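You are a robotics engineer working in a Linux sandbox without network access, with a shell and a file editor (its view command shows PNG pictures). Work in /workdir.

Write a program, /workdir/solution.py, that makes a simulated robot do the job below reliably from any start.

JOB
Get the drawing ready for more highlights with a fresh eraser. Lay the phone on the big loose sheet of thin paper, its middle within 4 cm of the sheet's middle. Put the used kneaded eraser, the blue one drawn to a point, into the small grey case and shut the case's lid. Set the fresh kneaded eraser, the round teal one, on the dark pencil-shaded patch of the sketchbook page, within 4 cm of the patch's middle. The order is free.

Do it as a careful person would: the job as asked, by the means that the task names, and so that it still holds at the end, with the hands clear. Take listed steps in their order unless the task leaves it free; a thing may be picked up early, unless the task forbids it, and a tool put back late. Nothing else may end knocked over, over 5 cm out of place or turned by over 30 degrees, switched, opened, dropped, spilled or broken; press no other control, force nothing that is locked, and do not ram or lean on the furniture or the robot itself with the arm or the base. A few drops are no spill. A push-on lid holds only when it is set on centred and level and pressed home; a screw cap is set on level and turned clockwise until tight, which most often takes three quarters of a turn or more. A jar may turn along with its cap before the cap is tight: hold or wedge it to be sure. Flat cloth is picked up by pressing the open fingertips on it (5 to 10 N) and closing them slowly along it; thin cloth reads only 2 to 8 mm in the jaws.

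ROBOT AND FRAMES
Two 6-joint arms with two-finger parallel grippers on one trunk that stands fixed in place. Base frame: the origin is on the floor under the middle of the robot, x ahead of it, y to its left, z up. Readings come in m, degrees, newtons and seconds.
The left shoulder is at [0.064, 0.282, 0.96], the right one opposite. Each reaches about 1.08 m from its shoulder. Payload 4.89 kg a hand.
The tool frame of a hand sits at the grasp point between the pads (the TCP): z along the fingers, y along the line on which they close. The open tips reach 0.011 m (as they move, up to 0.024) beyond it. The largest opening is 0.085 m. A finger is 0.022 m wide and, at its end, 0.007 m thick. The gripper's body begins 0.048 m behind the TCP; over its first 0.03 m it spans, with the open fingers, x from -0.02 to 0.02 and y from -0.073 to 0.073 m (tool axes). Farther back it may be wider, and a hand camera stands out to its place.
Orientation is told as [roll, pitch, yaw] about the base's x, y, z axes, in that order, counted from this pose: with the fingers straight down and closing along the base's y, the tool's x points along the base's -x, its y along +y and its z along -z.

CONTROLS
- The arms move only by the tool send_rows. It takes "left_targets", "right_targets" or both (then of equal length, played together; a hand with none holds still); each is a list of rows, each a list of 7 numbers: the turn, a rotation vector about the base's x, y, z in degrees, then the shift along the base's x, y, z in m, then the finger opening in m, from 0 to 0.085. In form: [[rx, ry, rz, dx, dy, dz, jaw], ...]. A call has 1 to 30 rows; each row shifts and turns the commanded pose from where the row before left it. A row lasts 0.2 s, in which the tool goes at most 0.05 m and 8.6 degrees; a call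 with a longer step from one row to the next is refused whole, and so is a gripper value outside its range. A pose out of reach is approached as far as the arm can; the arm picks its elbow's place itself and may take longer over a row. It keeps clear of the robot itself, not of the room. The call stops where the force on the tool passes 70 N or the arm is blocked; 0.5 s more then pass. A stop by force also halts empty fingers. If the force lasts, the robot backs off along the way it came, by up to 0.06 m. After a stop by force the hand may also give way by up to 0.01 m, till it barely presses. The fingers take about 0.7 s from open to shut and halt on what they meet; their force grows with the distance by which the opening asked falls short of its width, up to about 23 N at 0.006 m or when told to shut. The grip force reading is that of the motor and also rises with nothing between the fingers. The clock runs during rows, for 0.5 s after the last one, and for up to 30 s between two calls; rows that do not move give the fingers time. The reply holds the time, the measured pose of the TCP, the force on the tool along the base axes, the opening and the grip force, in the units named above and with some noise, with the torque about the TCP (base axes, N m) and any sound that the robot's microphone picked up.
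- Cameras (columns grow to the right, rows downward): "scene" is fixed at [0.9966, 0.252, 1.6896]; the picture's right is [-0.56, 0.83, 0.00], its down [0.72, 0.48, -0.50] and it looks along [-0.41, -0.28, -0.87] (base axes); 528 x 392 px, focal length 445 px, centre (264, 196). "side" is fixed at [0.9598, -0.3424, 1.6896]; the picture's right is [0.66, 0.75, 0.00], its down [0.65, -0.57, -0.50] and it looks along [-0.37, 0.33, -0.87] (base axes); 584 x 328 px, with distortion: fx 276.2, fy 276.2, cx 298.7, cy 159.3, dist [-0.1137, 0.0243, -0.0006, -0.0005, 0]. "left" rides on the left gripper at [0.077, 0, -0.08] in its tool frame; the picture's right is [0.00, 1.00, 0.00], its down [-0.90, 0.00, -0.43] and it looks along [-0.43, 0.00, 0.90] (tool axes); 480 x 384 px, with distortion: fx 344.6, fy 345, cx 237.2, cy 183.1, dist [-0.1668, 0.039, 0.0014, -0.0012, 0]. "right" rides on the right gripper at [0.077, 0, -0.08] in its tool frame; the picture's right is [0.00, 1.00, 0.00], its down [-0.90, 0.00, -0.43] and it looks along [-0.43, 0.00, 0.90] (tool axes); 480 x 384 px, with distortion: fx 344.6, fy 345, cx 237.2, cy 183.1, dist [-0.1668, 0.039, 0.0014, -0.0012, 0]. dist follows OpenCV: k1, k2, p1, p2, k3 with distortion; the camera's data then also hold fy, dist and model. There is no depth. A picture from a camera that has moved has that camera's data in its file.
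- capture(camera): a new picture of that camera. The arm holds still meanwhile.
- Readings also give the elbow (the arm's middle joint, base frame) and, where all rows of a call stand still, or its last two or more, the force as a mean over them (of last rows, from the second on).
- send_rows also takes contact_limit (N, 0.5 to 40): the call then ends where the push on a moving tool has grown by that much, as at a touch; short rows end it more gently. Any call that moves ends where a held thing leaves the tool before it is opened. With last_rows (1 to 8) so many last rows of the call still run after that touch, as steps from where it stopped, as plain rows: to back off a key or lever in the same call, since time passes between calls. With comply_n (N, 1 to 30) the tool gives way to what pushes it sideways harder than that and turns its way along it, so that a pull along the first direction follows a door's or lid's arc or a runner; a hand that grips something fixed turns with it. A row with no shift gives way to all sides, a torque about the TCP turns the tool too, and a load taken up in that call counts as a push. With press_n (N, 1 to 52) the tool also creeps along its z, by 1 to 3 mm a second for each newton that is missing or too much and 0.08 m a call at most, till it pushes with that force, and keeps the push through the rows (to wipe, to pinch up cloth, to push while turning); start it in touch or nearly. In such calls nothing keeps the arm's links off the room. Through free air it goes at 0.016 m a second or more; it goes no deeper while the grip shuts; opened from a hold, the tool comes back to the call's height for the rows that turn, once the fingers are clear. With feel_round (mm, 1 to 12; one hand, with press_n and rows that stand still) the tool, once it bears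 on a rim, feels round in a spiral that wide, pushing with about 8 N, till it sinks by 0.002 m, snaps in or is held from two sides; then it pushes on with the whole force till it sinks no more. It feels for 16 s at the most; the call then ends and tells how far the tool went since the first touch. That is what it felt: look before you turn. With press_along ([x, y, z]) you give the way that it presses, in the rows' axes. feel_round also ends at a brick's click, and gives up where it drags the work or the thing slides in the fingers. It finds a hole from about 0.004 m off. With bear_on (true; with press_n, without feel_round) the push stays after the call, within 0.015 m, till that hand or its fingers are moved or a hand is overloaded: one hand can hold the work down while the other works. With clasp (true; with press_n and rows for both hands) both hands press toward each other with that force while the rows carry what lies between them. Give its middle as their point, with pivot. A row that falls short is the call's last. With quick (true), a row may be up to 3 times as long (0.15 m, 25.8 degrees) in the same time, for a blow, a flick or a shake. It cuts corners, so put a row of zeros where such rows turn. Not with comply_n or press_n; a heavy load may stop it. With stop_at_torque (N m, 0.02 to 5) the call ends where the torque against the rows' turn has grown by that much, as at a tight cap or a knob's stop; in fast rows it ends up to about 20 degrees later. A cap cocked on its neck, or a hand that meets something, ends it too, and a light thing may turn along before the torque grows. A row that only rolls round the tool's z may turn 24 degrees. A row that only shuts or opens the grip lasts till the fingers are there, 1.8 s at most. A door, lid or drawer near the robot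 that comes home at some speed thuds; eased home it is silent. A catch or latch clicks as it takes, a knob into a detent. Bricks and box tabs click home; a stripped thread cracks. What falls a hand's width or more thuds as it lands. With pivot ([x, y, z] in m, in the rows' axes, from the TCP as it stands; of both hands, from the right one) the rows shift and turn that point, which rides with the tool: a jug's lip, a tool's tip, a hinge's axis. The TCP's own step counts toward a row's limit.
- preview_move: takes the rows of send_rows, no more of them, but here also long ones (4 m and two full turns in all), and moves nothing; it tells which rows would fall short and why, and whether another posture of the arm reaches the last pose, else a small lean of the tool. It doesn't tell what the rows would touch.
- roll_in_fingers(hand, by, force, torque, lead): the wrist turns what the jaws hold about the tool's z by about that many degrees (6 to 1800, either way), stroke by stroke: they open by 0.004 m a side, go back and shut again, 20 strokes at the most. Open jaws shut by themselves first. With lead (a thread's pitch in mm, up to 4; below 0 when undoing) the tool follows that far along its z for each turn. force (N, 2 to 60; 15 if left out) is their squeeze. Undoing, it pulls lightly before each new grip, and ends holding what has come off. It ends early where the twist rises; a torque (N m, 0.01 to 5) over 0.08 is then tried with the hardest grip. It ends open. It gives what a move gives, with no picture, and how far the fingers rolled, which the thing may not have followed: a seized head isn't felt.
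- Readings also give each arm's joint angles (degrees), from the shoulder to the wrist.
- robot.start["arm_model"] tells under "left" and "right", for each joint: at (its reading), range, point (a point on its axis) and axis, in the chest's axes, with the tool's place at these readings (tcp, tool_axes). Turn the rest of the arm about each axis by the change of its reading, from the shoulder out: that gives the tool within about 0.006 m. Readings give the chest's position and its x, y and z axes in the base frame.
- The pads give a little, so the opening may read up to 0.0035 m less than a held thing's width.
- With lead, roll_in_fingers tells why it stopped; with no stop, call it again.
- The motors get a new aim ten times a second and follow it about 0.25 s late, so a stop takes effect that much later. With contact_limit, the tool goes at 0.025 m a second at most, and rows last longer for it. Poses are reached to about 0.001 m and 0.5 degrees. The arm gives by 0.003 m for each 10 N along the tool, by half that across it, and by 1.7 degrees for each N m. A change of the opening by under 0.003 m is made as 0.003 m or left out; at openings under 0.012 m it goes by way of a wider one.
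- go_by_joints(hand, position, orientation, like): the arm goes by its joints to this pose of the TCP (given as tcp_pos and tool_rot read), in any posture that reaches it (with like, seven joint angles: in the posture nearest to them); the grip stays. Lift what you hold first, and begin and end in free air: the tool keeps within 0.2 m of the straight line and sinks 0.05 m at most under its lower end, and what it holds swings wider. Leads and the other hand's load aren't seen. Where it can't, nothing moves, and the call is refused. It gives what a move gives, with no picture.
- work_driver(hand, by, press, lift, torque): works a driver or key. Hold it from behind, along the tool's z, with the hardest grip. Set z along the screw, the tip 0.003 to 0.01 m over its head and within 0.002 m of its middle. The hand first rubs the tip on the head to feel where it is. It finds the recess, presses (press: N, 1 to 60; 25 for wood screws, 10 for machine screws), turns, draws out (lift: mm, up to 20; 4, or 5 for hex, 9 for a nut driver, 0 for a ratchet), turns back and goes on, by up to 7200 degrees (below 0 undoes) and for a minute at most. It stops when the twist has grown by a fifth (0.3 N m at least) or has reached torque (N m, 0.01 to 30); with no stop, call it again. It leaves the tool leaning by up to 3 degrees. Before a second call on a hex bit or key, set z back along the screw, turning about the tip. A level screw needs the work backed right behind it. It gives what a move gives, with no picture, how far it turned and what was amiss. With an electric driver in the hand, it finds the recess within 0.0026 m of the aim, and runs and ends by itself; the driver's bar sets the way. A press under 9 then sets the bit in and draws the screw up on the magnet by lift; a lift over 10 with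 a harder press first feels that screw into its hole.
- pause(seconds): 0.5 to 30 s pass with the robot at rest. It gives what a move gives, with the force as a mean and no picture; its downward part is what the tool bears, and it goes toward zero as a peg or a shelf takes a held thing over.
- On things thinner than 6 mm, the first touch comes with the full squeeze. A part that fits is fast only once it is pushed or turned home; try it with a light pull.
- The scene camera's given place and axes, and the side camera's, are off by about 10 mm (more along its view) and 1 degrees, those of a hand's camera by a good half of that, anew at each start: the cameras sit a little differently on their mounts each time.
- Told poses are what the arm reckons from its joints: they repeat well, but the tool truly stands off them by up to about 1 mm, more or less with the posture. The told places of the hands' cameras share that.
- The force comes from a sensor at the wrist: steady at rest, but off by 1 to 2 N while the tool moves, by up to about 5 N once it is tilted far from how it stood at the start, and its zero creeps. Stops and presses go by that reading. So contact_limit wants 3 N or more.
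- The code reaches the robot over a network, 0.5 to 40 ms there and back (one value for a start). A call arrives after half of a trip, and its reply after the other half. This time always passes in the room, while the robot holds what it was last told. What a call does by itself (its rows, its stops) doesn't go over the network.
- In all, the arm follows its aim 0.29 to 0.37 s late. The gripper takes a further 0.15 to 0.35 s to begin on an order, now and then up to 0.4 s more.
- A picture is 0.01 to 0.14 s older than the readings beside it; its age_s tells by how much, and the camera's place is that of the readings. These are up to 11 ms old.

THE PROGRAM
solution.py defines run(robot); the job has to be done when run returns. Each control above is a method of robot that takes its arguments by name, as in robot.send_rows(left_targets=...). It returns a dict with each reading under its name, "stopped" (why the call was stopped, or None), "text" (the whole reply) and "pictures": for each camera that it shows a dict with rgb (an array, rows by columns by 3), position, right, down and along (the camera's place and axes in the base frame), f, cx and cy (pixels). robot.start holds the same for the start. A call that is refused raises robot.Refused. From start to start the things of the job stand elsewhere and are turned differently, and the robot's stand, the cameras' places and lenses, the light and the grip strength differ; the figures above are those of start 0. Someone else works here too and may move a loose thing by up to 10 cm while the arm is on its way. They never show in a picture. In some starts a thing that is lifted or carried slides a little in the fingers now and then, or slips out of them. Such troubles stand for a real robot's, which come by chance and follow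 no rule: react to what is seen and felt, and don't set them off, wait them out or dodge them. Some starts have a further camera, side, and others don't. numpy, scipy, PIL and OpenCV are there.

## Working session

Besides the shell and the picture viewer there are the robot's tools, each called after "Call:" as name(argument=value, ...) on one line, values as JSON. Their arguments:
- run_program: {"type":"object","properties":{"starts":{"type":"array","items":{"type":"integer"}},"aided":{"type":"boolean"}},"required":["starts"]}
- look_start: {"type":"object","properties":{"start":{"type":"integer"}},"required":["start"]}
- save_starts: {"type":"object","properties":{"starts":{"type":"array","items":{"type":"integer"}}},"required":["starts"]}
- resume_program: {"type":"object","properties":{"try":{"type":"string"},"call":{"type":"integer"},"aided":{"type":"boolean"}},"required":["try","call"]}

Start 0 reads:
time_s: 0.0
left_tcp_pos: [0.5709, 0.2991, 1.0229]
left_tool_rot: [0.0, -0.1, -0.1]
left_ft_force: [0.0, 0.0, 0.0]
left_moment: [0.0, 0.0, 0.0]
left_width: 0.0851
left_grasp_force: 0.1
left_joint angles: [-1.5, 4.5, 0.0, 103.1, 107.7, 90.0, -1.5]
left_elbow: [0.094, 0.414, 1.3839]
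right_tcp_pos: [0.6065, -0.3344, 1.099]
right_tool_rot: [0.0, 0.0, 0.0]
right_ft_force: [0.0, 0.0, 0.0]
right_moment: [0.0, 0.0, 0.0]
right_width: 0.0851
right_grasp_force: 0.2
right_joint angles: [-5.1, 6.3, 0.0, 89.8, 96.1, 90.0, -5.1]
right_elbow: [0.1071, -0.417, 1.3819]
chest position: [-0.0001, -0.0002, 0.9599]
chest axes: [[1.0, -0.0002, 0.0], [0.0002, 1.0, 0.0], [0.0, 0.0, 1.0]]
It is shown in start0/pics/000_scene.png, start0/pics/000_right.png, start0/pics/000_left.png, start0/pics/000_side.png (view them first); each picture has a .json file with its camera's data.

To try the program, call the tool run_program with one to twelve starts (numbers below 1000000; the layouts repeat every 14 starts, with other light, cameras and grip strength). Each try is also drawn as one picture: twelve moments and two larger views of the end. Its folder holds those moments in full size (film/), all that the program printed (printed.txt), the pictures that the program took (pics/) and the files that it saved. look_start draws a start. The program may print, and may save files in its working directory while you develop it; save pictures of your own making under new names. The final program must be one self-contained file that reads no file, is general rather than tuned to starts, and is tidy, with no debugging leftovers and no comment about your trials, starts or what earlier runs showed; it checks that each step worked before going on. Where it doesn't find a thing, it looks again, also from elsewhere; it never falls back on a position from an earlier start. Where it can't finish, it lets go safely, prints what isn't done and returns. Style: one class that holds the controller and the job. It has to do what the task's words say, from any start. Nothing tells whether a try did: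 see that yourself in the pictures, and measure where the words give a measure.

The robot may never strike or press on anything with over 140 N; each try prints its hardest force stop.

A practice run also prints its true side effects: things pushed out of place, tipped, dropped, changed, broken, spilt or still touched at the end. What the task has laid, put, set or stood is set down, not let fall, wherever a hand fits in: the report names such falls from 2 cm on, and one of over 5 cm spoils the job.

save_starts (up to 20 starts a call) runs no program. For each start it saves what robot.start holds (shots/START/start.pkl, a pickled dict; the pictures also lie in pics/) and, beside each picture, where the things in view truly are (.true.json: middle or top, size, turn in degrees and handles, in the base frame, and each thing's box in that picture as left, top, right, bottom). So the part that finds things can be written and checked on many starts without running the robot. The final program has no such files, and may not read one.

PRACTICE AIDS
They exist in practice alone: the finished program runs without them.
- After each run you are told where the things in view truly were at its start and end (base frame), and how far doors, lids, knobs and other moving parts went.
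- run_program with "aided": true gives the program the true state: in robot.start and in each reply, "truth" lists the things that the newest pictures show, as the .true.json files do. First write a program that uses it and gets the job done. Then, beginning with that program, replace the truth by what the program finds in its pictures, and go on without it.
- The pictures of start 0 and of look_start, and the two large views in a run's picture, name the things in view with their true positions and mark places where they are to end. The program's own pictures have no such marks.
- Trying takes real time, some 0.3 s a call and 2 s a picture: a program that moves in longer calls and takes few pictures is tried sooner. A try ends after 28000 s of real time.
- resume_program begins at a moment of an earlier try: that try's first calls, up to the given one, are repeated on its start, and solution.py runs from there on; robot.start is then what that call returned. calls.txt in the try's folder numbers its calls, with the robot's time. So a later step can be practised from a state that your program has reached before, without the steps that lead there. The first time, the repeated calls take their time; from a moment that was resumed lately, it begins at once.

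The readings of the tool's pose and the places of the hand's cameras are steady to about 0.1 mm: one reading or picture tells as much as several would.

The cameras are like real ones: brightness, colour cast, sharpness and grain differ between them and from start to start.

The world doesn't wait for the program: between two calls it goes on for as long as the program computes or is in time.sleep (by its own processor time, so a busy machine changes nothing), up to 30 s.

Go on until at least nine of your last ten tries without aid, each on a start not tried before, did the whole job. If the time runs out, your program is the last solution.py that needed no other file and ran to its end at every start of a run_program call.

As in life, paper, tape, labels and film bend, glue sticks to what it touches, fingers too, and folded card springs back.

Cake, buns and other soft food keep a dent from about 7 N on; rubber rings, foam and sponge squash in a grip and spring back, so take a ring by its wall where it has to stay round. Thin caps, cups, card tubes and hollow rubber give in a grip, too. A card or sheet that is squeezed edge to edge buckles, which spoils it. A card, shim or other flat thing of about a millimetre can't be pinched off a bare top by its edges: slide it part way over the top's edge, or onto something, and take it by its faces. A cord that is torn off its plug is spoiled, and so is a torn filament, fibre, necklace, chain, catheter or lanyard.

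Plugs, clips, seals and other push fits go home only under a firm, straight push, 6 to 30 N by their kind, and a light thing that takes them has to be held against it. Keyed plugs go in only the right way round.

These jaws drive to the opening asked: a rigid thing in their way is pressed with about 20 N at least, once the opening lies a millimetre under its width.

```bash
cd /workdir; ls -laR . | head -50; cat start0/pics/*.json; nproc; free -g; python3 -c "import cv2, numpy, scipy; print(cv2.__version__, numpy.__version__, scipy.__version__)"; pip list 2>/dev/null
```

```text
.:
total 16
drwxr-xr-x  4 agent agent 4096 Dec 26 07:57 .
drwxr-xr-x 22 root  root  4096 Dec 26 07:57 ..
drwxr-xr-x  2 agent agent 4096 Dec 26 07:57 pics
drwxr-xr-x  3 agent agent 4096 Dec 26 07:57 start0

./pics:
total 8
drwxr-xr-x 2 agent agent 4096 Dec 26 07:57 .
drwxr-xr-x 4 agent agent 4096 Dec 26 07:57 ..

./start0:
total 12
drwxr-xr-x 3 agent agent 4096 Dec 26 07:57 .
drwxr-xr-x 4 agent agent 4096 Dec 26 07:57 ..
drwxr-xr-x 2 agent agent 4096 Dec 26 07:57 pics

./start0/pics:
total 1252
drwxr-xr-x 2 agent agent   4096 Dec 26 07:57 .
drwxr-xr-x 3 agent agent   4096 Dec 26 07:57 ..
-rw-r--r-- 1 agent agent    271 Jan  1  1970 000_left.json
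-rw-r--r-- 1 agent agent 290116 Jan  1  1970 000_left.png
-rw-r--r-- 1 agent agent    274 Jan  1  1970 000_right.json
-rw-r--r-- 1 agent agent 228740 Jan  1  1970 000_right.png
-rw-r--r-- 1 agent agent    197 Jan  1  1970 000_scene.json
-rw-r--r-- 1 agent agent 387784 Jan  1  1970 000_scene.png
-rw-r--r-- 1 agent agent    277 Jan  1  1970 000_side.json
-rw-r--r-- 1 agent agent 345295 Jan  1  1970 000_side.png
{"position": [0.4942, 0.2994, 1.1031], "right": [0.0023, 1.0, 0.0018], "down": [0.902, -0.0029, 0.4317], "along": [0.4317, 0.0005, -0.902], "f": 344.6, "cx": 237.2, "cy": 183.1, "fy": 345.0, "dist": [-0.1668, 0.039, 0.0014, -0.0012, 0], "model": "radial", "age_s": 0.035}{"position": [0.5295, -0.3349, 1.1781], "right": [0.0015, 1.0, 0.0011], "down": [0.9025, -0.0018, 0.4307], "along": [0.4307, 0.0003, -0.9025], "f": 344.6, "cx": 237.2, "cy": 183.1, "fy": 345.0, "dist": [-0.1668, 0.039, 0.0014, -0.0012, 0], "model": "radial", "age_s": 0.028}{"position": [0.9966, 0.252, 1.6896], "right": [-0.5583, 0.8296, 0.0], "down": [0.7189, 0.4838, -0.4992], "along": [-0.4141, -0.2787, -0.8665], "f": 444.9, "cx": 264.0, "cy": 196.0, "age_s": 0.089}{"position": [0.9598, -0.3424, 1.6896], "right": [0.659, 0.7522, 0.0], "down": [0.6535, -0.5725, -0.4952], "along": [-0.3724, 0.3263, -0.8688], "f": 276.2, "cx": 298.7, "cy": 159.3, "fy": 276.2, "dist": [-0.1137, 0.0243, -0.0006, -0.0005, 0], "model": "radial", "age_s": 0.043}2
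               total        used        free      shared  buff/cache   available
Mem:               3           0           3           0           0           3
Swap:              0           0           0
4.12.0 2.3.5 1.16.1
```

View /workdir/start0/pics/000_scene.png

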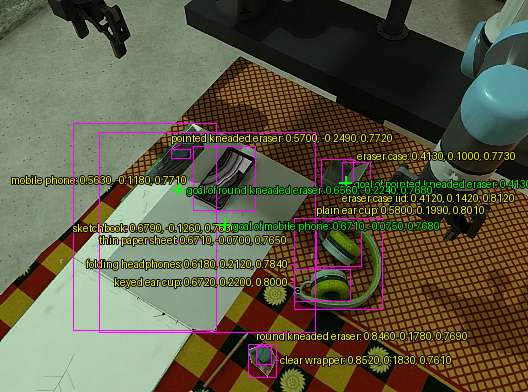

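View /workdir/start0/pics/000_right.png

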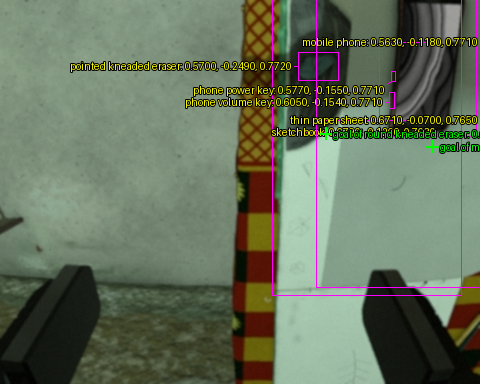

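View /workdir/start0/pics/000_left.png

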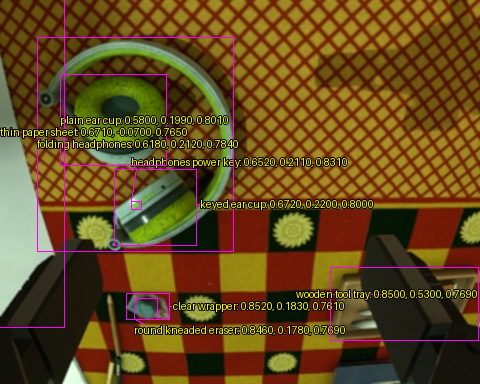

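View /workdir/start0/pics/000_side.png

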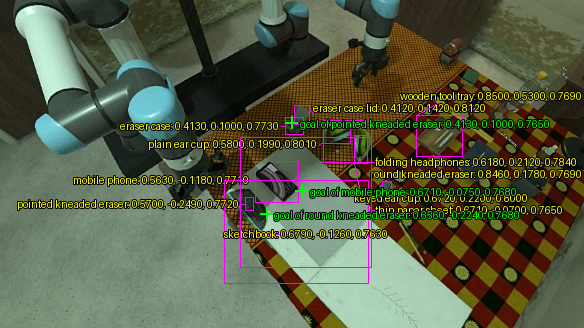

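Call:
save_starts(starts=[0,1,2,3,4,5,6,7,8,9,10,11,12,13])

```text
shots/0: start.pkl, pics/000_scene.true.json, pics/000_right.true.json, pics/000_left.true.json, pics/000_side.true.json
shots/1: start.pkl, pics/000_scene.true.json, pics/000_right.true.json, pics/000_left.true.json, pics/000_side.true.json
shots/2: start.pkl, pics/000_scene.true.json, pics/000_right.true.json, pics/000_left.true.json, pics/000_side.true.json
shots/3: start.pkl, pics/000_scene.true.json, pics/000_right.true.json, pics/000_left.true.json, pics/000_side.true.json
shots/4: start.pkl, pics/000_scene.true.json, pics/000_right.true.json, pics/000_left.true.json, pics/000_side.true.json
shots/5: start.pkl, pics/000_scene.true.json, pics/000_right.true.json, pics/000_left.true.json, pics/000_side.true.json
shots/6: start.pkl, pics/000_scene.true.json, pics/000_right.true.json, pics/000_left.true.json, pics/000_side.true.json
shots/7: start.pkl, pics/000_scene.true.json, pics/000_right.true.json, pics/000_left.true.json, pics/000_side.true.json
shots/8: start.pkl, pics/000_scene.true.json, pics/000_right.true.json, pics/000_left.true.json, pics/000_side.true.json
shots/9: start.pkl, pics/000_scene.true.json, pics/000_right.true.json, pics/000_left.true.json, pics/000_side.true.json
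shots/10: start.pkl, pics/000_scene.true.json, pics/000_right.true.json, pics/000_left.true.json, pics/000_side.true.json
shots/11: start.pkl, pics/000_scene.true.json, pics/000_right.true.json, pics/000_left.true.json, pics/000_side.true.json
shots/12: start.pkl, pics/000_scene.true.json, pics/000_right.true.json, pics/000_left.true.json, pics/000_side.true.json
shots/13: start.pkl, pics/000_scene.true.json, pics/000_right.true.json, pics/000_left.true.json, pics/000_side.true.json
```

```bash
cd /workdir; ls -R shots/0 pics; cat shots/0/pics/000_scene.true.json; echo; cat shots/0/pics/000_side.true.json; python3 -c "
import pickle
d=pickle.load(open('shots/0/start.pkl','rb'))
for k,v in d.items():
    if k!='pictures': print(k,':',v)
for c,p in d['pictures'].items():
    print(c,{k:(v if k!='rgb' else v.shape) for k,v in p.items()})
"
```

```text
pics:

shots/0:
pics
start.pkl

shots/0/pics:
000_left.json
000_left.png
000_left.true.json
000_right.json
000_right.png
000_right.true.json
000_scene.json
000_scene.png
000_scene.true.json
000_side.json
000_side.png
000_side.true.json
{"time_s": 0.0, "things": [{"name": "mobile phone", "centre": [0.563, -0.118, 0.771], "size": [0.079, 0.162, 0.012], "yaw": -87.0, "tilt": 0, "foot_top_z": [0.765, 0.777], "box": [193, 146, 255, 210]}, {"name": "sketchbook", "centre": [0.679, -0.126, 0.763], "size": [0.322, 0.43, 0.005], "yaw": -86.0, "tilt": 0, "foot_top_z": [0.76, 0.765], "box": [73, 123, 216, 330]}, {"name": "pointed kneaded eraser", "centre": [0.57, -0.249, 0.772], "corners": [[0.584, -0.261, 0.771], [0.564, -0.228, 0.771], [0.559, -0.225, 0.771], [0.563, -0.26, 0.774]], "top_z": 0.782, "box": [171, 149, 190, 158]}, {"name": "eraser case", "centre": [0.413, 0.1, 0.773], "size": [0.062, 0.052, 0.026], "yaw": 1.0, "tilt": 0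, "foot_top_z": [0.76, 0.786], "box": [321, 159, 353, 192]}, {"name": "eraser case lid", "centre": [0.412, 0.142, 0.812], "handles": [[0.412, 0.155, 0.836]], "moves": "turns", "axis": [-1.0, -0.02, 0.0], "pivot": [0.412, 0.127, 0.787], "now": 120.0, "shut_open": [0.0, 120.0], "box": [342, 162, 370, 187]}, {"name": "round kneaded eraser", "centre": [0.846, 0.178, 0.769], "corners": [[0.859, 0.187, 0.764], [0.836, 0.189, 0.767], [0.833, 0.17, 0.77], [0.856, 0.169, 0.772]], "top_z": 0.779, "box": [256, 346, 271, 364]}, {"name": "headphones power key", "centre": [0.652, 0.211, 0.831], "handles": [[0.652, 0.211, 0.832]], "moves": "slides", "axis": [0.25, 0.07, -0.96], "now": -0.0, "shut_open": [0.0, 0.001]}, {"name": "plain ear cup", "centre": [0.58, 0.199, 0.801], "handles": [[0.606, 0.193, 0.829]], "moves": "turns", "axis": [0.0, 0.0, -1.0], "pivot": [0.558, 0.134, 0.807], "now": 0.0, "shut_open": [0.0, 95.0], "box": [316, 228, 361, 266]}, {"name": "folding headphones", "centre": [0.618, 0.212, 0.784], "size": [0.172, 0.204, 0.047], "yaw": -90.0, "tilt": 0, "foot_top_z": [0.76, 0.807], "box": [294, 218, 382, 309]}, {"name": "keyed ear cup", "centre": [0.672, 0.22, 0.8], "handles": [[0.658, 0.211, 0.834]], "moves": "turns", "axis": [0.0, 0.0, 1.0], "pivot": [0.713, 0.172, 0.807], "now": 0.0, "shut_open": [0.0, 95.0], "box": [294, 269, 350, 301]}, {"name": "phone volume key", "centre": [0.605, -0.154, 0.771], "handles": [[0.605, -0.155, 0.771]], "moves": "slides", "axis": [-0.06, 1.0, 0.0], "now": -0.0, "shut_open": [0.0, 0.001]}, {"name": "phone power key", "centre": [0.577, -0.155, 0.771], "handles": [[0.577, -0.157, 0.771]], "moves": "slides", "axis": [-0.06, 1.0, 0.0], "now": -0.0, "shut_open": [0.0, 0.001]}, {"name": "clear wrapper", "centre": [0.852, 0.183, 0.761], "corners":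 [[0.874, 0.206, 0.762], [0.836, 0.202, 0.76], [0.827, 0.164, 0.76], [0.854, 0.148, 0.761]], "top_z": 0.762, "own_corners": [[0.836, 0.202, 0.76], [0.827, 0.164, 0.76], [0.869, 0.165, 0.761], [0.874, 0.206, 0.762]], "lies_open": 1.0, "box": [248, 344, 276, 377]}, {"name": "thin paper sheet", "centre": [0.671, -0.07, 0.765], "corners": [[0.895, -0.206, 0.765], [0.864, 0.071, 0.765], [0.454, 0.067, 0.764], [0.457, -0.211, 0.765]], "top_z": 0.765, "own_corners": [[0.454, 0.067, 0.764], [0.457, -0.211, 0.765], [0.895, -0.206, 0.765], [0.864, 0.071, 0.765]], "lies_open": 1.0, "box": [99, 132, 315, 332]}, {"name": "wooden tool tray", "centre": [0.85, 0.53, 0.769], "size": [0.19, 0.11, 0.018], "yaw": -90.0, "tilt": 0, "foot_top_z": [0.76, 0.778]}]}
{"time_s": 0.0, "things": [{"name": "mobile phone", "centre": [0.563, -0.118, 0.771], "size": [0.079, 0.162, 0.012], "yaw": -87.0, "tilt": 0, "foot_top_z": [0.765, 0.777], "box": [255, 161, 298, 202]}, {"name": "sketchbook", "centre": [0.679, -0.126, 0.763], "size": [0.322, 0.43, 0.005], "yaw": -86.0, "tilt": 0, "foot_top_z": [0.76, 0.765], "box": [224, 180, 368, 283]}, {"name": "pointed kneaded eraser", "centre": [0.57, -0.249, 0.772], "corners": [[0.584, -0.261, 0.771], [0.564, -0.228, 0.771], [0.559, -0.225, 0.771], [0.563, -0.26, 0.774]], "top_z": 0.782, "box": [245, 197, 253, 210]}, {"name": "eraser case", "centre": [0.413, 0.1, 0.773], "size": [0.062, 0.052, 0.026], "yaw": 1.0, "tilt": 0, "foot_top_z": [0.76, 0.786], "box": [285, 117, 303, 134]}, {"name": "eraser case lid", "centre": [0.412, 0.142, 0.812], "handles": [[0.412, 0.155, 0.836]], "moves": "turns", "axis": [-1.0, -0.02, 0.0], "pivot": [0.412, 0.127, 0.787], "now": 120.0, "shut_open": [0.0, 120.0], "box": [294, 105, 309, 124]}, {"name": "round kneaded eraser", "centre":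 [0.846, 0.178, 0.769], "corners": [[0.859, 0.187, 0.764], [0.836, 0.189, 0.767], [0.833, 0.17, 0.77], [0.856, 0.169, 0.772]], "top_z": 0.779, "box": [382, 181, 391, 189]}, {"name": "headphones power key", "centre": [0.652, 0.211, 0.831], "handles": [[0.652, 0.211, 0.832]], "moves": "slides", "axis": [0.25, 0.07, -0.96], "now": -0.0, "shut_open": [0.0, 0.001]}, {"name": "plain ear cup", "centre": [0.58, 0.199, 0.801], "handles": [[0.606, 0.193, 0.829]], "moves": "turns", "axis": [0.0, 0.0, -1.0], "pivot": [0.558, 0.134, 0.807], "now": 0.0, "shut_open": [0.0, 95.0], "box": [323, 125, 350, 143]}, {"name": "folding headphones", "centre": [0.618, 0.212, 0.784], "size": [0.172, 0.204, 0.047], "yaw": -90.0, "tilt": 0, "foot_top_z": [0.76, 0.807], "box": [323, 120, 371, 162]}, {"name": "keyed ear cup", "centre": [0.672, 0.22, 0.8], "handles": [[0.658, 0.211, 0.834]], "moves": "turns", "axis": [0.0, 0.0, 1.0], "pivot": [0.713, 0.172, 0.807], "now": 0.0, "shut_open": [0.0, 95.0], "box": [354, 135, 367, 163]}, {"name": "phone volume key", "centre": [0.605, -0.154, 0.771], "handles": [[0.605, -0.155, 0.771]], "moves": "slides", "axis": [-0.06, 1.0, 0.0], "now": -0.0, "shut_open": [0.0, 0.001]}, {"name": "phone power key", "centre": [0.577, -0.155, 0.771], "handles": [[0.577, -0.157, 0.771]], "moves": "slides", "axis": [-0.06, 1.0, 0.0], "now": -0.0, "shut_open": [0.0, 0.001]}, {"name": "clear wrapper", "centre": [0.852, 0.183, 0.761], "corners": [[0.874, 0.206, 0.762], [0.836, 0.202, 0.76], [0.827, 0.164, 0.76], [0.854, 0.148, 0.761]], "top_z": 0.762, "own_corners": [[0.836, 0.202, 0.76], [0.827, 0.164, 0.76], [0.869, 0.165, 0.761], [0.874, 0.206, 0.762]], "lies_open": 1.0}, {"name": "thin paper sheet", "centre": [0.671, -0.07, 0.765], "corners": [[0.895, -0.206, 0.765], [0.864, 0.071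, 0.765], [0.454, 0.067, 0.764], [0.457, -0.211, 0.765]], "top_z": 0.765, "own_corners": [[0.454, 0.067, 0.764], [0.457, -0.211, 0.765], [0.895, -0.206, 0.765], [0.864, 0.071, 0.765]], "lies_open": 1.0, "box": [240, 137, 371, 267]}, {"name": "wooden tool tray", "centre": [0.85, 0.53, 0.769], "size": [0.19, 0.11, 0.018], "yaw": -90.0, "tilt": 0, "foot_top_z": [0.76, 0.778], "box": [416, 115, 462, 156]}]}stopped : None
text : time_s: 0.0
left_tcp_pos: [0.5709, 0.2991, 1.0229]
left_tool_rot: [0.0, -0.1, -0.1]
left_ft_force: [0.0, 0.0, 0.0]
left_moment: [0.0, 0.0, 0.0]
left_width: 0.0851
left_grasp_force: 0.1
left_joint angles: [-1.5, 4.5, 0.0, 103.1, 107.7, 90.0, -1.5]
left_elbow: [0.094, 0.414, 1.3839]
right_tcp_pos: [0.6065, -0.3344, 1.099]
right_tool_rot: [0.0, 0.0, 0.0]
right_ft_force: [0.0, 0.0, 0.0]
right_moment: [0.0, 0.0, 0.0]
right_width: 0.0851
right_grasp_force: 0.2
right_joint angles: [-5.1, 6.3, 0.0, 89.8, 96.1, 90.0, -5.1]
right_elbow: [0.1071, -0.417, 1.3819]
chest position: [-0.0001, -0.0002, 0.9599]
chest axes: [[1.0, -0.0002, 0.0], [0.0002, 1.0, 0.0], [0.0, 0.0, 1.0]]
time_s : 0.0
left_tcp_pos : [0.5709, 0.2991, 1.0229]
left_tool_rot : [0.0, -0.1, -0.1]
left_ft_force : [0.0, 0.0, 0.0]
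left_moment : [0.0, 0.0, 0.0]
left_width : 0.0851
left_grasp_force : 0.1
left_joint angles : [-1.5, 4.5, 0.0, 103.1, 107.7, 90.0, -1.5]
left_elbow : [0.094, 0.414, 1.3839]
right_tcp_pos : [0.6065, -0.3344, 1.099]
right_tool_rot : [0.0, 0.0, 0.0]
right_ft_force : [0.0, 0.0, 0.0]
right_moment : [0.0, 0.0, 0.0]
right_width : 0.0851
right_grasp_force : 0.2
right_joint angles : [-5.1, 6.3, 0.0, 89.8, 96.1, 90.0, -5.1]
right_elbow : [0.1071, -0.417, 1.3819]
chest position : [-0.0001, -0.0002, 0.9599]
chest axes : [[1.0, -0.0002, 0.0], [0.0002, 1.0, 0.0], [0.0, 0.0, 1.0]]
arm_model : {'left': {'at': [-1.49, 4.55, 0.0, 103.1, 107.74, 90.01, -1.55], 'range': [[-170.0, 170.0], [-95.0, 112.0], [0.0, 0.0], [2.0, 164.0], [-66.0, 273.0], [-170.0, 170.0], [-175.0, 175.0]], 'point': [[0.06, 0.42, 0.0], [0.0636, 0.282, 0.0], [0.0636, 0.282, 0.0], [0.0939, 0.4139, 0.4237], [0.4673, 0.4236, 0.3048], [0.4706, 0.2966, 0.3048], [0.5707, 0.2992, 0.205]], 'axis': [[0.0, 0.0, -1.0], [-0.026, 0.9997, 0.0], [0.0, 0.0, 0.0], [-0.026, 0.9997, 0.0], [0.026, -0.9997, 0.0], [0.9997, 0.026, 0.0015], [-0.0015, -0.0002, 1.0]], 'slides': [False, False, False, False, False, False, False], 'tcp': [0.5709, 0.2993, 0.0629], 'tool_axes': [[-1.0, 0.001, -0.0015], [0.001, 1.0, 0.0002], [0.0015, 0.0002, -1.0]]}, 'right': {'at': [-5.11, 6.32, 0.0, 89.76, 96.09, 90.0, -5.13], 'range': [[-170.0, 170.0], [-95.0, 112.0], [0.0, 0.0], [2.0, 164.0], [-66.0, 273.0], [-170.0, 170.0], [-175.0, 175.0]], 'point': [[0.06, -0.42, 0.0], [0.0723, -0.2826, 0.0], [0.0723, -0.2826, 0.0], [0.1072, -0.4172, 0.4224], [0.4954, -0.4519, 0.381], [0.5068, -0.3254, 0.381], [0.6064, -0.3344, 0.281]], 'axis': [[0.0, 0.0, 1.0], [0.0891, 0.996, 0.0], [0.0, 0.0, 0.0], [0.0891, 0.996, 0.0], [-0.0891, -0.996, 0.0], [-0.996, 0.0891, -0.0004], [0.0004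, -0.0001, -1.0]], 'slides': [False, False, False, False, False, False, False], 'tcp': [0.6065, -0.3344, 0.139], 'tool_axes': [[-1.0, -0.0002, -0.0004], [-0.0002, 1.0, -0.0001], [0.0004, -0.0001, -1.0]]}}
scene {'position': array([0.9966, 0.252 , 1.6896]), 'right': array([-0.5583,  0.8296,  0.    ]), 'down': array([ 0.7189,  0.4838, -0.4992]), 'along': array([-0.4141, -0.2787, -0.8665]), 'f': 444.9, 'cx': 264.0, 'cy': 196.0, 'age_s': 0.089, 'rgb': (392, 528, 3)}
right {'position': array([ 0.5295, -0.3349,  1.1781]), 'right': array([0.0015, 1.    , 0.0011]), 'down': array([ 0.9025, -0.0018,  0.4307]), 'along': array([ 4.307e-01,  3.000e-04, -9.025e-01]), 'f': 344.6, 'cx': 237.2, 'cy': 183.1, 'fy': 345.0, 'dist': array([-0.1668,  0.039 ,  0.0014, -0.0012,  0.    ]), 'model': 'radial', 'age_s': 0.028, 'rgb': (384, 480, 3)}
left {'position': array([0.4942, 0.2994, 1.1031]), 'right': array([0.0023, 1.    , 0.0018]), 'down': array([ 0.902 , -0.0029,  0.4317]), 'along': array([ 4.317e-01,  5.000e-04, -9.020e-01]), 'f': 344.6, 'cx': 237.2, 'cy': 183.1, 'fy': 345.0, 'dist': array([-0.1668,  0.039 ,  0.0014, -0.0012,  0.    ]), 'model': 'radial', 'age_s': 0.035, 'rgb': (384, 480, 3)}
side {'position': array([ 0.9598, -0.3424,  1.6896]), 'right': array([0.659 , 0.7522, 0.    ]), 'down': array([ 0.6535, -0.5725, -0.4952]), 'along': array([-0.3724,  0.3263, -0.8688]), 'f': 276.2, 'cx': 298.7, 'cy': 159.3, 'fy': 276.2, 'dist': array([-0.1137,  0.0243, -0.0006, -0.0005,  0.    ]), 'model': 'radial', 'age_s': 0.043, 'rgb': (328, 584, 3)}
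```

```bash
cd /workdir; mkdir -p dev; cat > dev/mont.py <<'E'
import cv2, numpy as np, sys, pickle
def mont(ims, cols, scale=1.0, labels=None):
    h=max(i.shape[0] for i in ims); w=max(i.shape[1] for i in ims)
    rows=(len(ims)+cols-1)//cols
    out=np.zeros((rows*h,cols*w,3),np.uint8)
    for k,i in enumerate(ims):
        i=i.copy()
        if labels: cv2.putText(i,str(labels[k]),(4,16),0,0.55,(0,255,255),2)
        r,c=divmod(k,cols); out[r*h:r*h+i.shape[0],c*w:c*w+i.shape[1]]=i
    if scale!=1: out=cv2.resize(out,None,fx=scale,fy=scale,interpolation=cv2.INTER_CUBIC if scale>1 else cv2.INTER_AREA)
    return out
E
python3 -c "
import sys; sys.path.insert(0,'dev')
from mont import *
import json
for a,b,n in ((0,6,'a'),(6,12,'b'),(12,14,'c')):
    ims=[cv2.imread(f'shots/{s}/pics/000_scene.png') for s in range(a,b)]
    cv2.imwrite(f'dev/scene_{n}.png',mont(ims,3,1.0,list(range(a,b))))
for s in range(14):
    d=pickle.load(open(f'shots/{s}/start.pkl','rb'))
    print('==',s,d['left_tcp_pos'],d['right_tcp_pos'],d['chest position'],{c:(p['rgb'].shape[:2],p['f'],list(map(float,p['position']))) for c,p in d['pictures'].items()})
    T={}
    for c in d['pictures']:
        for t in json.load(open(f'shots/{s}/pics/000_{c}.true.json'))['things']: T[t['name']]=t
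    for n in ['mobile phone','sketchbook','thin paper sheet','pointed kneaded eraser','round kneaded eraser','eraser case','eraser case lid','folding headphones']:
        t=T.get(n)
        if t: print('  ',n,t['centre'],t.get('size',''),t.get('yaw',''),t.get('top_z',''),t.get('now',''),t.get('axis',''))
    print('  others',[n for n in T if n not in ['mobile phone','sketchbook','thin paper sheet','pointed kneaded eraser','round kneaded eraser','eraser case','eraser case lid','folding headphones']])
"
```

```text
== 0 [0.5709, 0.2991, 1.0229] [0.6065, -0.3344, 1.099] [-0.0001, -0.0002, 0.9599] {'scene': ((392, 528), 444.9, [0.9966, 0.252, 1.6896]), 'right': ((384, 480), 344.6, [0.5295, -0.3349, 1.1781]), 'left': ((384, 480), 344.6, [0.4942, 0.2994, 1.1031]), 'side': ((328, 584), 276.2, [0.9598, -0.3424, 1.6896])}
   mobile phone [0.563, -0.118, 0.771] [0.079, 0.162, 0.012] -87.0   
   sketchbook [0.679, -0.126, 0.763] [0.322, 0.43, 0.005] -86.0   
   thin paper sheet [0.671, -0.07, 0.765]   0.765  
   pointed kneaded eraser [0.57, -0.249, 0.772]   0.782  
   round kneaded eraser [0.846, 0.178, 0.769]   0.779  
   eraser case [0.413, 0.1, 0.773] [0.062, 0.052, 0.026] 1.0   
   eraser case lid [0.412, 0.142, 0.812]    120.0 [-1.0, -0.02, 0.0]
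   folding headphones [0.618, 0.212, 0.784] [0.172, 0.204, 0.047] -90.0   
  others ['headphones power key', 'plain ear cup', 'keyed ear cup', 'phone volume key', 'phone power key', 'clear wrapper', 'wooden tool tray']
== 1 [0.5405, 0.1497, 1.001] [0.5351, -0.3339, 1.0296] [0.0, 0.0001, 0.9599] {'scene': ((392, 528), 459.8, [1.2021, 0.3867, 1.3984]), 'right': ((384, 480), 344.6, [0.4585, -0.334, 1.109]), 'left': ((384, 480), 344.6, [0.4632, 0.1499, 1.0813]), 'side': ((328, 584), 374.8, [1.254, -0.4975, 1.9047])}
   mobile phone [0.649, -0.084, 0.771] [0.079, 0.162, 0.012] -91.0   
   sketchbook [0.764, -0.101, 0.763] [0.322, 0.43, 0.005] -91.0   
   thin paper sheet [0.76, -0.045, 0.765]   0.765  
   pointed kneaded eraser [0.645, -0.216, 0.772]   0.782  
   round kneaded eraser [0.846, 0.179, 0.769]   0.779  
   eraser case [0.414, -0.041, 0.773] [0.062, 0.052, 0.026] -141.0   
   eraser case lid [0.44, -0.074, 0.812]    120.0 [0.78, 0.63, 0.0]
   folding headphones [0.618, 0.212, 0.784] [0.172, 0.204, 0.047] -90.0   
  others ['plain ear cup', 'headphones power key', 'keyed ear cup', 'white eraser chip', 'phone power key', 'phone volume key', 'clear wrapper', 'plain wooden pencil']
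== 2 [0.6601, 0.3605, 1.0139] [0.6009, -0.2892, 1.0784] [0.0001, -0.0, 0.96] {'scene': ((392, 528), 486.6, [1.3551, 0.4326, 1.4067]), 'right': ((384, 480), 344.6, [0.524, -0.2886, 1.1574]), 'left': ((384, 480), 344.6, [0.5828, 0.3606, 1.0943]), 'side': ((328, 584), 304.8, [1.2394, -0.5362, 1.4053])}
   mobile phone [0.687, -0.089, 0.771] [0.079, 0.162, 0.012] -91.0   
   sketchbook [0.802, -0.107, 0.763] [0.322, 0.43, 0.005] -91.0   
   pointed kneaded eraser [0.683, -0.221, 0.772]   0.782  
   round kneaded eraser [0.846, 0.178, 0.769]   0.779  
   eraser case [0.407, 0.134, 0.773] [0.062, 0.052, 0.026] 142.0   
   eraser case lid [0.381, 0.101, 0.812]    120.0 [0.78, -0.62, 0.0]
   folding headphones [0.618, 0.212, 0.784] [0.172, 0.204, 0.047] -90.0   
  others ['headphones power key', 'keyed ear cup', 'plain ear cup', 'wooden tool tray', 'thin blending stump', 'white block eraser', 'clear wrapper', 'phone volume key', 'thick blending stump']
== 3 [0.5523, 0.0944, 1.0953] [0.5468, -0.3511, 1.0634] [-0.0, -0.0001, 0.96] {'scene': ((392, 528), 441.5, [1.1277, 0.4982, 1.4138]), 'right': ((384, 480), 344.6, [0.4703, -0.3507, 1.1427]), 'left': ((384, 480), 344.6, [0.4752, 0.0948, 1.1751]), 'side': ((328, 584), 350.2, [0.8556, -0.5617, 1.6721])}
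   mobile phone [0.699, -0.084, 0.771] [0.079, 0.162, 0.012] -91.0   
   sketchbook [0.814, -0.101, 0.763] [0.322, 0.43, 0.005] -91.0   
   thin paper sheet [0.81, -0.045, 0.765]   0.765  
   pointed kneaded eraser [0.695, -0.216, 0.772]   0.782  
   round kneaded eraser [0.896, 0.178, 0.769]   0.779  
   eraser case [0.473, -0.111, 0.773] [0.062, 0.052, 0.026] 159.0   
   eraser case lid [0.458, -0.15, 0.812]    120.0 [0.93, -0.36, 0.0]
   folding headphones [0.668, 0.212, 0.784] [0.172, 0.204, 0.047] -90.0   
  others ['plain ear cup', 'white eraser chip', 'keyed ear cup', 'phone volume key']
== 4 [0.624, 0.1767, 1.0552] [0.5965, -0.2423, 1.0752] [-0.0001, 0.0, 0.96] {'scene': ((392, 528), 473.8, [1.4074, -0.4652, 1.8028]), 'right': ((384, 480), 344.6, [0.52, -0.2427, 1.1541]), 'left': ((384, 480), 344.6, [0.5473, 0.1768, 1.1354]), 'side': ((328, 584), 400.0, [0.8513, 0.5899, 1.567])}
   mobile phone [0.649, -0.084, 0.771] [0.079, 0.162, 0.012] -91.0   
   sketchbook [0.764, -0.101, 0.763] [0.322, 0.43, 0.005] -91.0   
   thin paper sheet [0.76, -0.045, 0.765]   0.765  
   pointed kneaded eraser [0.645, -0.216, 0.772]   0.782  
   round kneaded eraser [0.846, 0.178, 0.769]   0.779  
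   eraser case [0.372, 0.009, 0.773] [0.062, 0.052, 0.026] 24.0   
   eraser case lid [0.355, 0.047, 0.812]    120.0 [-0.92, -0.4, 0.0]
   folding headphones [0.618, 0.212, 0.784] [0.172, 0.204, 0.047] -90.0   
  others ['headphones power key', 'plain ear cup', 'keyed ear cup', 'white eraser chip', 'phone volume key', 'clear wrapper', 'plain wooden pencil']
== 5 [0.5139, 0.223, 1.0202] [0.5628, -0.194, 1.0347] [-0.0001, 0.0001, 0.9599] {'scene': ((392, 528), 450.3, [1.2599, 0.1353, 1.5461]), 'right': ((384, 480), 344.6, [0.4858, -0.1942, 1.114]), 'left': ((384, 480), 344.6, [0.4374, 0.2228, 1.1003]), 'side': ((328, 584), 294.0, [0.9078, -0.5406, 1.6464])}
   mobile phone [0.649, -0.084, 0.771] [0.079, 0.162, 0.012] -91.0   
   sketchbook [0.764, -0.101, 0.763] [0.322, 0.43, 0.005] -91.0   
   thin paper sheet [0.76, -0.045, 0.765]   0.765  
   pointed kneaded eraser [0.645, -0.216, 0.772]   0.782  
   round kneaded eraser [0.846, 0.178, 0.769]   0.779  
   eraser case [0.363, 0.15, 0.773] [0.062, 0.052, 0.026] -10.0   
   eraser case lid [0.37, 0.191, 0.812]    120.0 [-0.99, 0.17, 0.0]
   folding headphones [0.618, 0.212, 0.784] [0.172, 0.204, 0.047] -90.0   
  others ['plain ear cup', 'headphones power key', 'keyed ear cup', 'white eraser chip', 'phone volume key', 'clear wrapper']
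== 6 [0.5512, 0.1006, 1.0395] [0.5902, -0.4173, 1.0494] [-0.0001, 0.0001, 0.96] {'scene': ((392, 528), 342.8, [0.9227, -0.3907, 1.7234]), 'right': ((384, 480), 344.6, [0.5129, -0.4174, 1.1287]), 'left': ((384, 480), 344.6, [0.4743, 0.1003, 1.1193]), 'side': ((328, 584), 415.9, [1.3127, -0.598, 2.3294])}
   mobile phone [0.683, -0.009, 0.771] [0.079, 0.162, 0.012] 177.0   
   sketchbook [0.661, -0.123, 0.763] [0.322, 0.43, 0.005] 177.0   
   thin paper sheet [0.717, -0.122, 0.765]   0.766  
   pointed kneaded eraser [0.551, 0.0, 0.772]   0.782  
   round kneaded eraser [0.846, 0.179, 0.769]   0.779  
   eraser case [0.25, -0.072, 0.773] [0.062, 0.052, 0.026] 43.0   
   eraser case lid [0.221, -0.041, 0.812]    120.0 [-0.73, -0.69, 0.0]
   folding headphones [0.618, 0.212, 0.784] [0.172, 0.204, 0.047] -90.0   
  others ['headphones power key', 'plain ear cup', 'white eraser chip', 'keyed ear cup', 'phone power key', 'phone volume key', 'sketchbook cover', 'clear wrapper']
== 7 [0.64, 0.253, 1.0663] [0.6697, -0.2288, 0.9983] [0.0001, 0.0002, 0.9601] {'scene': ((392, 528), 538.5, [0.9422, 1.0597, 1.6514]), 'right': ((384, 480), 344.6, [0.5931, -0.2287, 1.0776]), 'left': ((384, 480), 344.6, [0.5629, 0.2534, 1.1461]), 'side': ((328, 584), 370.7, [1.3196, 0.3506, 1.4615])}
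   mobile phone [0.699, -0.084, 0.771] [0.079, 0.162, 0.012] -91.0   
   sketchbook [0.814, -0.101, 0.763] [0.322, 0.43, 0.005] -91.0   
   thin paper sheet [0.81, -0.045, 0.765]   0.765  
   pointed kneaded eraser [0.695, -0.216, 0.772]   0.782  
   round kneaded eraser [0.896, 0.178, 0.769]   0.779  
   eraser case [0.352, 0.109, 0.773] [0.062, 0.052, 0.026] -159.0   
   eraser case lid [0.367, 0.07, 0.812]    120.0 [0.93, 0.36, 0.0]
   folding headphones [0.668, 0.212, 0.784] [0.172, 0.204, 0.047] -90.0   
  others ['headphones power key', 'phone power key', 'phone volume key', 'plain ear cup', 'keyed ear cup', 'clear wrapper', 'plain wooden pencil']
== 8 [0.5803, 0.2422, 0.9998] [0.6767, -0.2359, 1.0118] [0.0, -0.0001, 0.9599] {'scene': ((392, 528), 382.4, [1.3898, -0.2608, 1.4116]), 'right': ((384, 480), 344.6, [0.5992, -0.2358, 1.0908]), 'left': ((384, 480), 344.6, [0.5021, 0.242, 1.0794]), 'side': ((328, 584), 363.0, [1.238, 0.2966, 1.5667])}
   mobile phone [0.699, -0.084, 0.771] [0.079, 0.162, 0.012] -91.0   
   sketchbook [0.814, -0.101, 0.763] [0.322, 0.43, 0.005] -91.0   
   thin paper sheet [0.81, -0.045, 0.765]   0.765  
   pointed kneaded eraser [0.695, -0.216, 0.772]   0.782  
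   round kneaded eraser [0.896, 0.178, 0.769]   0.779  
   eraser case [0.476, 0.096, 0.773] [0.062, 0.052, 0.026] 177.0   
   eraser case lid [0.474, 0.054, 0.812]    120.0 [1.0, -0.05, 0.0]
   folding headphones [0.668, 0.212, 0.784] [0.172, 0.204, 0.047] -90.0   
  others ['plain ear cup', 'headphones power key', 'keyed ear cup', 'phone power key', 'phone volume key', 'clear wrapper', 'plain wooden pencil']
== 9 [0.5499, 0.1082, 1.0477] [0.603, -0.3682, 1.0604] [0.0001, 0.0001, 0.96] {'scene': ((392, 528), 371.7, [1.332, -0.1819, 1.3973]), 'right': ((384, 480), 344.6, [0.5263, -0.3673, 1.1392]), 'left': ((384, 480), 344.6, [0.4729, 0.1089, 1.1277]), 'side': ((328, 584), 415.9, [-0.0888, -1.0656, 1.57])}
   mobile phone [0.649, -0.034, 0.771] [0.079, 0.162, 0.012] -91.0   
   sketchbook [0.764, -0.051, 0.763] [0.322, 0.43, 0.005] -91.0   
   thin paper sheet [0.76, 0.005, 0.765]   0.765  
   pointed kneaded eraser [0.645, -0.166, 0.772]   0.782  
   round kneaded eraser [0.846, 0.228, 0.769]   0.779  
   eraser case [0.281, -0.158, 0.773] [0.062, 0.052, 0.026] 143.0   
   eraser case lid [0.256, -0.192, 0.812]    120.0 [0.8, -0.59, 0.0]
   folding headphones [0.618, 0.262, 0.784] [0.172, 0.204, 0.047] -90.0   
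  others ['headphones power key', 'plain ear cup', 'white eraser chip', 'keyed ear cup', 'phone power key', 'phone volume key', 'clear wrapper']
== 10 [0.6179, 0.3513, 1.0243] [0.6142, -0.177, 1.0918] [0.0, 0.0, 0.9603] {'scene': ((392, 528), 488.0, [1.236, 0.2899, 1.6406]), 'right': ((384, 480), 344.6, [0.5374, -0.1771, 1.1713]), 'left': ((384, 480), 344.6, [0.5412, 0.3516, 1.1043]), 'side': ((328, 584), 310.4, [1.3958, -0.2905, 1.413])}
   mobile phone [0.699, -0.084, 0.771] [0.079, 0.162, 0.012] -91.0   
   sketchbook [0.814, -0.101, 0.763] [0.322, 0.43, 0.005] -91.0   
   thin paper sheet [0.81, -0.045, 0.765]   0.765  
   pointed kneaded eraser [0.695, -0.216, 0.772]   0.782  
   round kneaded eraser [0.896, 0.178, 0.769]   0.779  
   eraser case [0.456, 0.223, 0.773] [0.062, 0.052, 0.026] -174.0   
   eraser case lid [0.461, 0.181, 0.812]    120.0 [0.99, 0.11, 0.0]
   folding headphones [0.668, 0.212, 0.784] [0.172, 0.204, 0.047] -90.0   
  others ['headphones power key', 'plain ear cup', 'keyed ear cup', 'white eraser chip', 'wooden tool tray', 'clear wrapper', 'white block eraser', 'thin blending stump']
== 11 [0.6632, 0.1611, 1.0131] [0.5037, -0.3243, 1.0574] [0.0001, 0.0, 0.96] {'scene': ((392, 528), 380.1, [1.2738, 0.0056, 1.5173]), 'right': ((384, 480), 344.6, [0.4274, -0.3243, 1.136]), 'left': ((384, 480), 344.6, [0.5866, 0.1616, 1.0932]), 'side': ((328, 584), 311.5, [1.1038, -0.5626, 1.5169])}
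   mobile phone [0.649, -0.084, 0.771] [0.079, 0.162, 0.012] -91.0   
   sketchbook [0.764, -0.101, 0.763] [0.322, 0.43, 0.005] -91.0   
   thin paper sheet [0.76, -0.045, 0.765]   0.765  
   pointed kneaded eraser [0.645, -0.216, 0.772]   0.782  
   round kneaded eraser [0.846, 0.179, 0.769]   0.779  
   eraser case [0.296, -0.087, 0.773] [0.062, 0.052, 0.026] -63.0   
   eraser case lid [0.333, -0.068, 0.812]    120.0 [-0.45, 0.89, 0.0]
   folding headphones [0.618, 0.212, 0.784] [0.172, 0.204, 0.047] -90.0   
  others ['headphones power key', 'keyed ear cup', 'plain ear cup', 'white eraser chip', 'clear wrapper', 'plain wooden pencil', 'phone volume key', 'dark green pencil']
== 12 [0.5296, 0.1832, 1.0584] [0.672, -0.3441, 1.0209] [-0.0001, 0.0001, 0.96] {'scene': ((392, 528), 421.8, [1.201, 0.1183, 1.5599]), 'right': ((384, 480), 344.6, [0.5945, -0.3441, 1.1001]), 'left': ((384, 480), 344.6, [0.4528, 0.1832, 1.1389]), 'side': ((328, 584), 309.7, [0.9302, -0.5419, 1.639])}
   mobile phone [0.649, -0.084, 0.771] [0.079, 0.162, 0.012] -91.0   
   sketchbook [0.764, -0.101, 0.763] [0.322, 0.43, 0.005] -91.0   
   thin paper sheet [0.76, -0.045, 0.765]   0.765  
   pointed kneaded eraser [0.645, -0.216, 0.772]   0.782  
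   round kneaded eraser [0.846, 0.178, 0.769]   0.779  
   eraser case [0.418, 0.119, 0.773] [0.062, 0.052, 0.026] 111.0   
   eraser case lid [0.379, 0.104, 0.812]    120.0 [0.36, -0.93, 0.0]
   folding headphones [0.618, 0.212, 0.784] [0.172, 0.204, 0.047] -90.0   
  others ['headphones power key', 'plain ear cup', 'keyed ear cup', 'white eraser chip', 'phone volume key', 'phone power key', 'pencil shaving', 'clear wrapper']
== 13 [0.6445, 0.0478, 1.0103] [0.4698, -0.4224, 1.0069] [-0.0, 0.0001, 0.96] {'scene': ((392, 528), 515.3, [1.197, -0.6524, 1.9329]), 'right': ((384, 480), 344.6, [0.3928, -0.422, 1.0861]), 'left': ((384, 480), 344.6, [0.5675, 0.0478, 1.0905]), 'side': ((328, 584), 307.2, [1.1044, 0.1145, 1.6565])}
   mobile phone [0.699, -0.134, 0.771] [0.079, 0.162, 0.012] -91.0   
   sketchbook [0.814, -0.151, 0.763] [0.322, 0.43, 0.005] -91.0   
   thin paper sheet [0.81, -0.095, 0.765]   0.765  
   pointed kneaded eraser [0.695, -0.266, 0.772]   0.782  
   round kneaded eraser [0.896, 0.129, 0.769]   0.779  
   eraser case [0.429, -0.174, 0.773] [0.062, 0.052, 0.026] -45.0   
   eraser case lid [0.459, -0.144, 0.812]    120.0 [-0.7, 0.71, 0.0]
   folding headphones [0.668, 0.162, 0.784] [0.172, 0.204, 0.047] -90.0   
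  others ['headphones power key', 'plain ear cup', 'white eraser chip', 'keyed ear cup', 'clear wrapper', 'plain wooden pencil']
```

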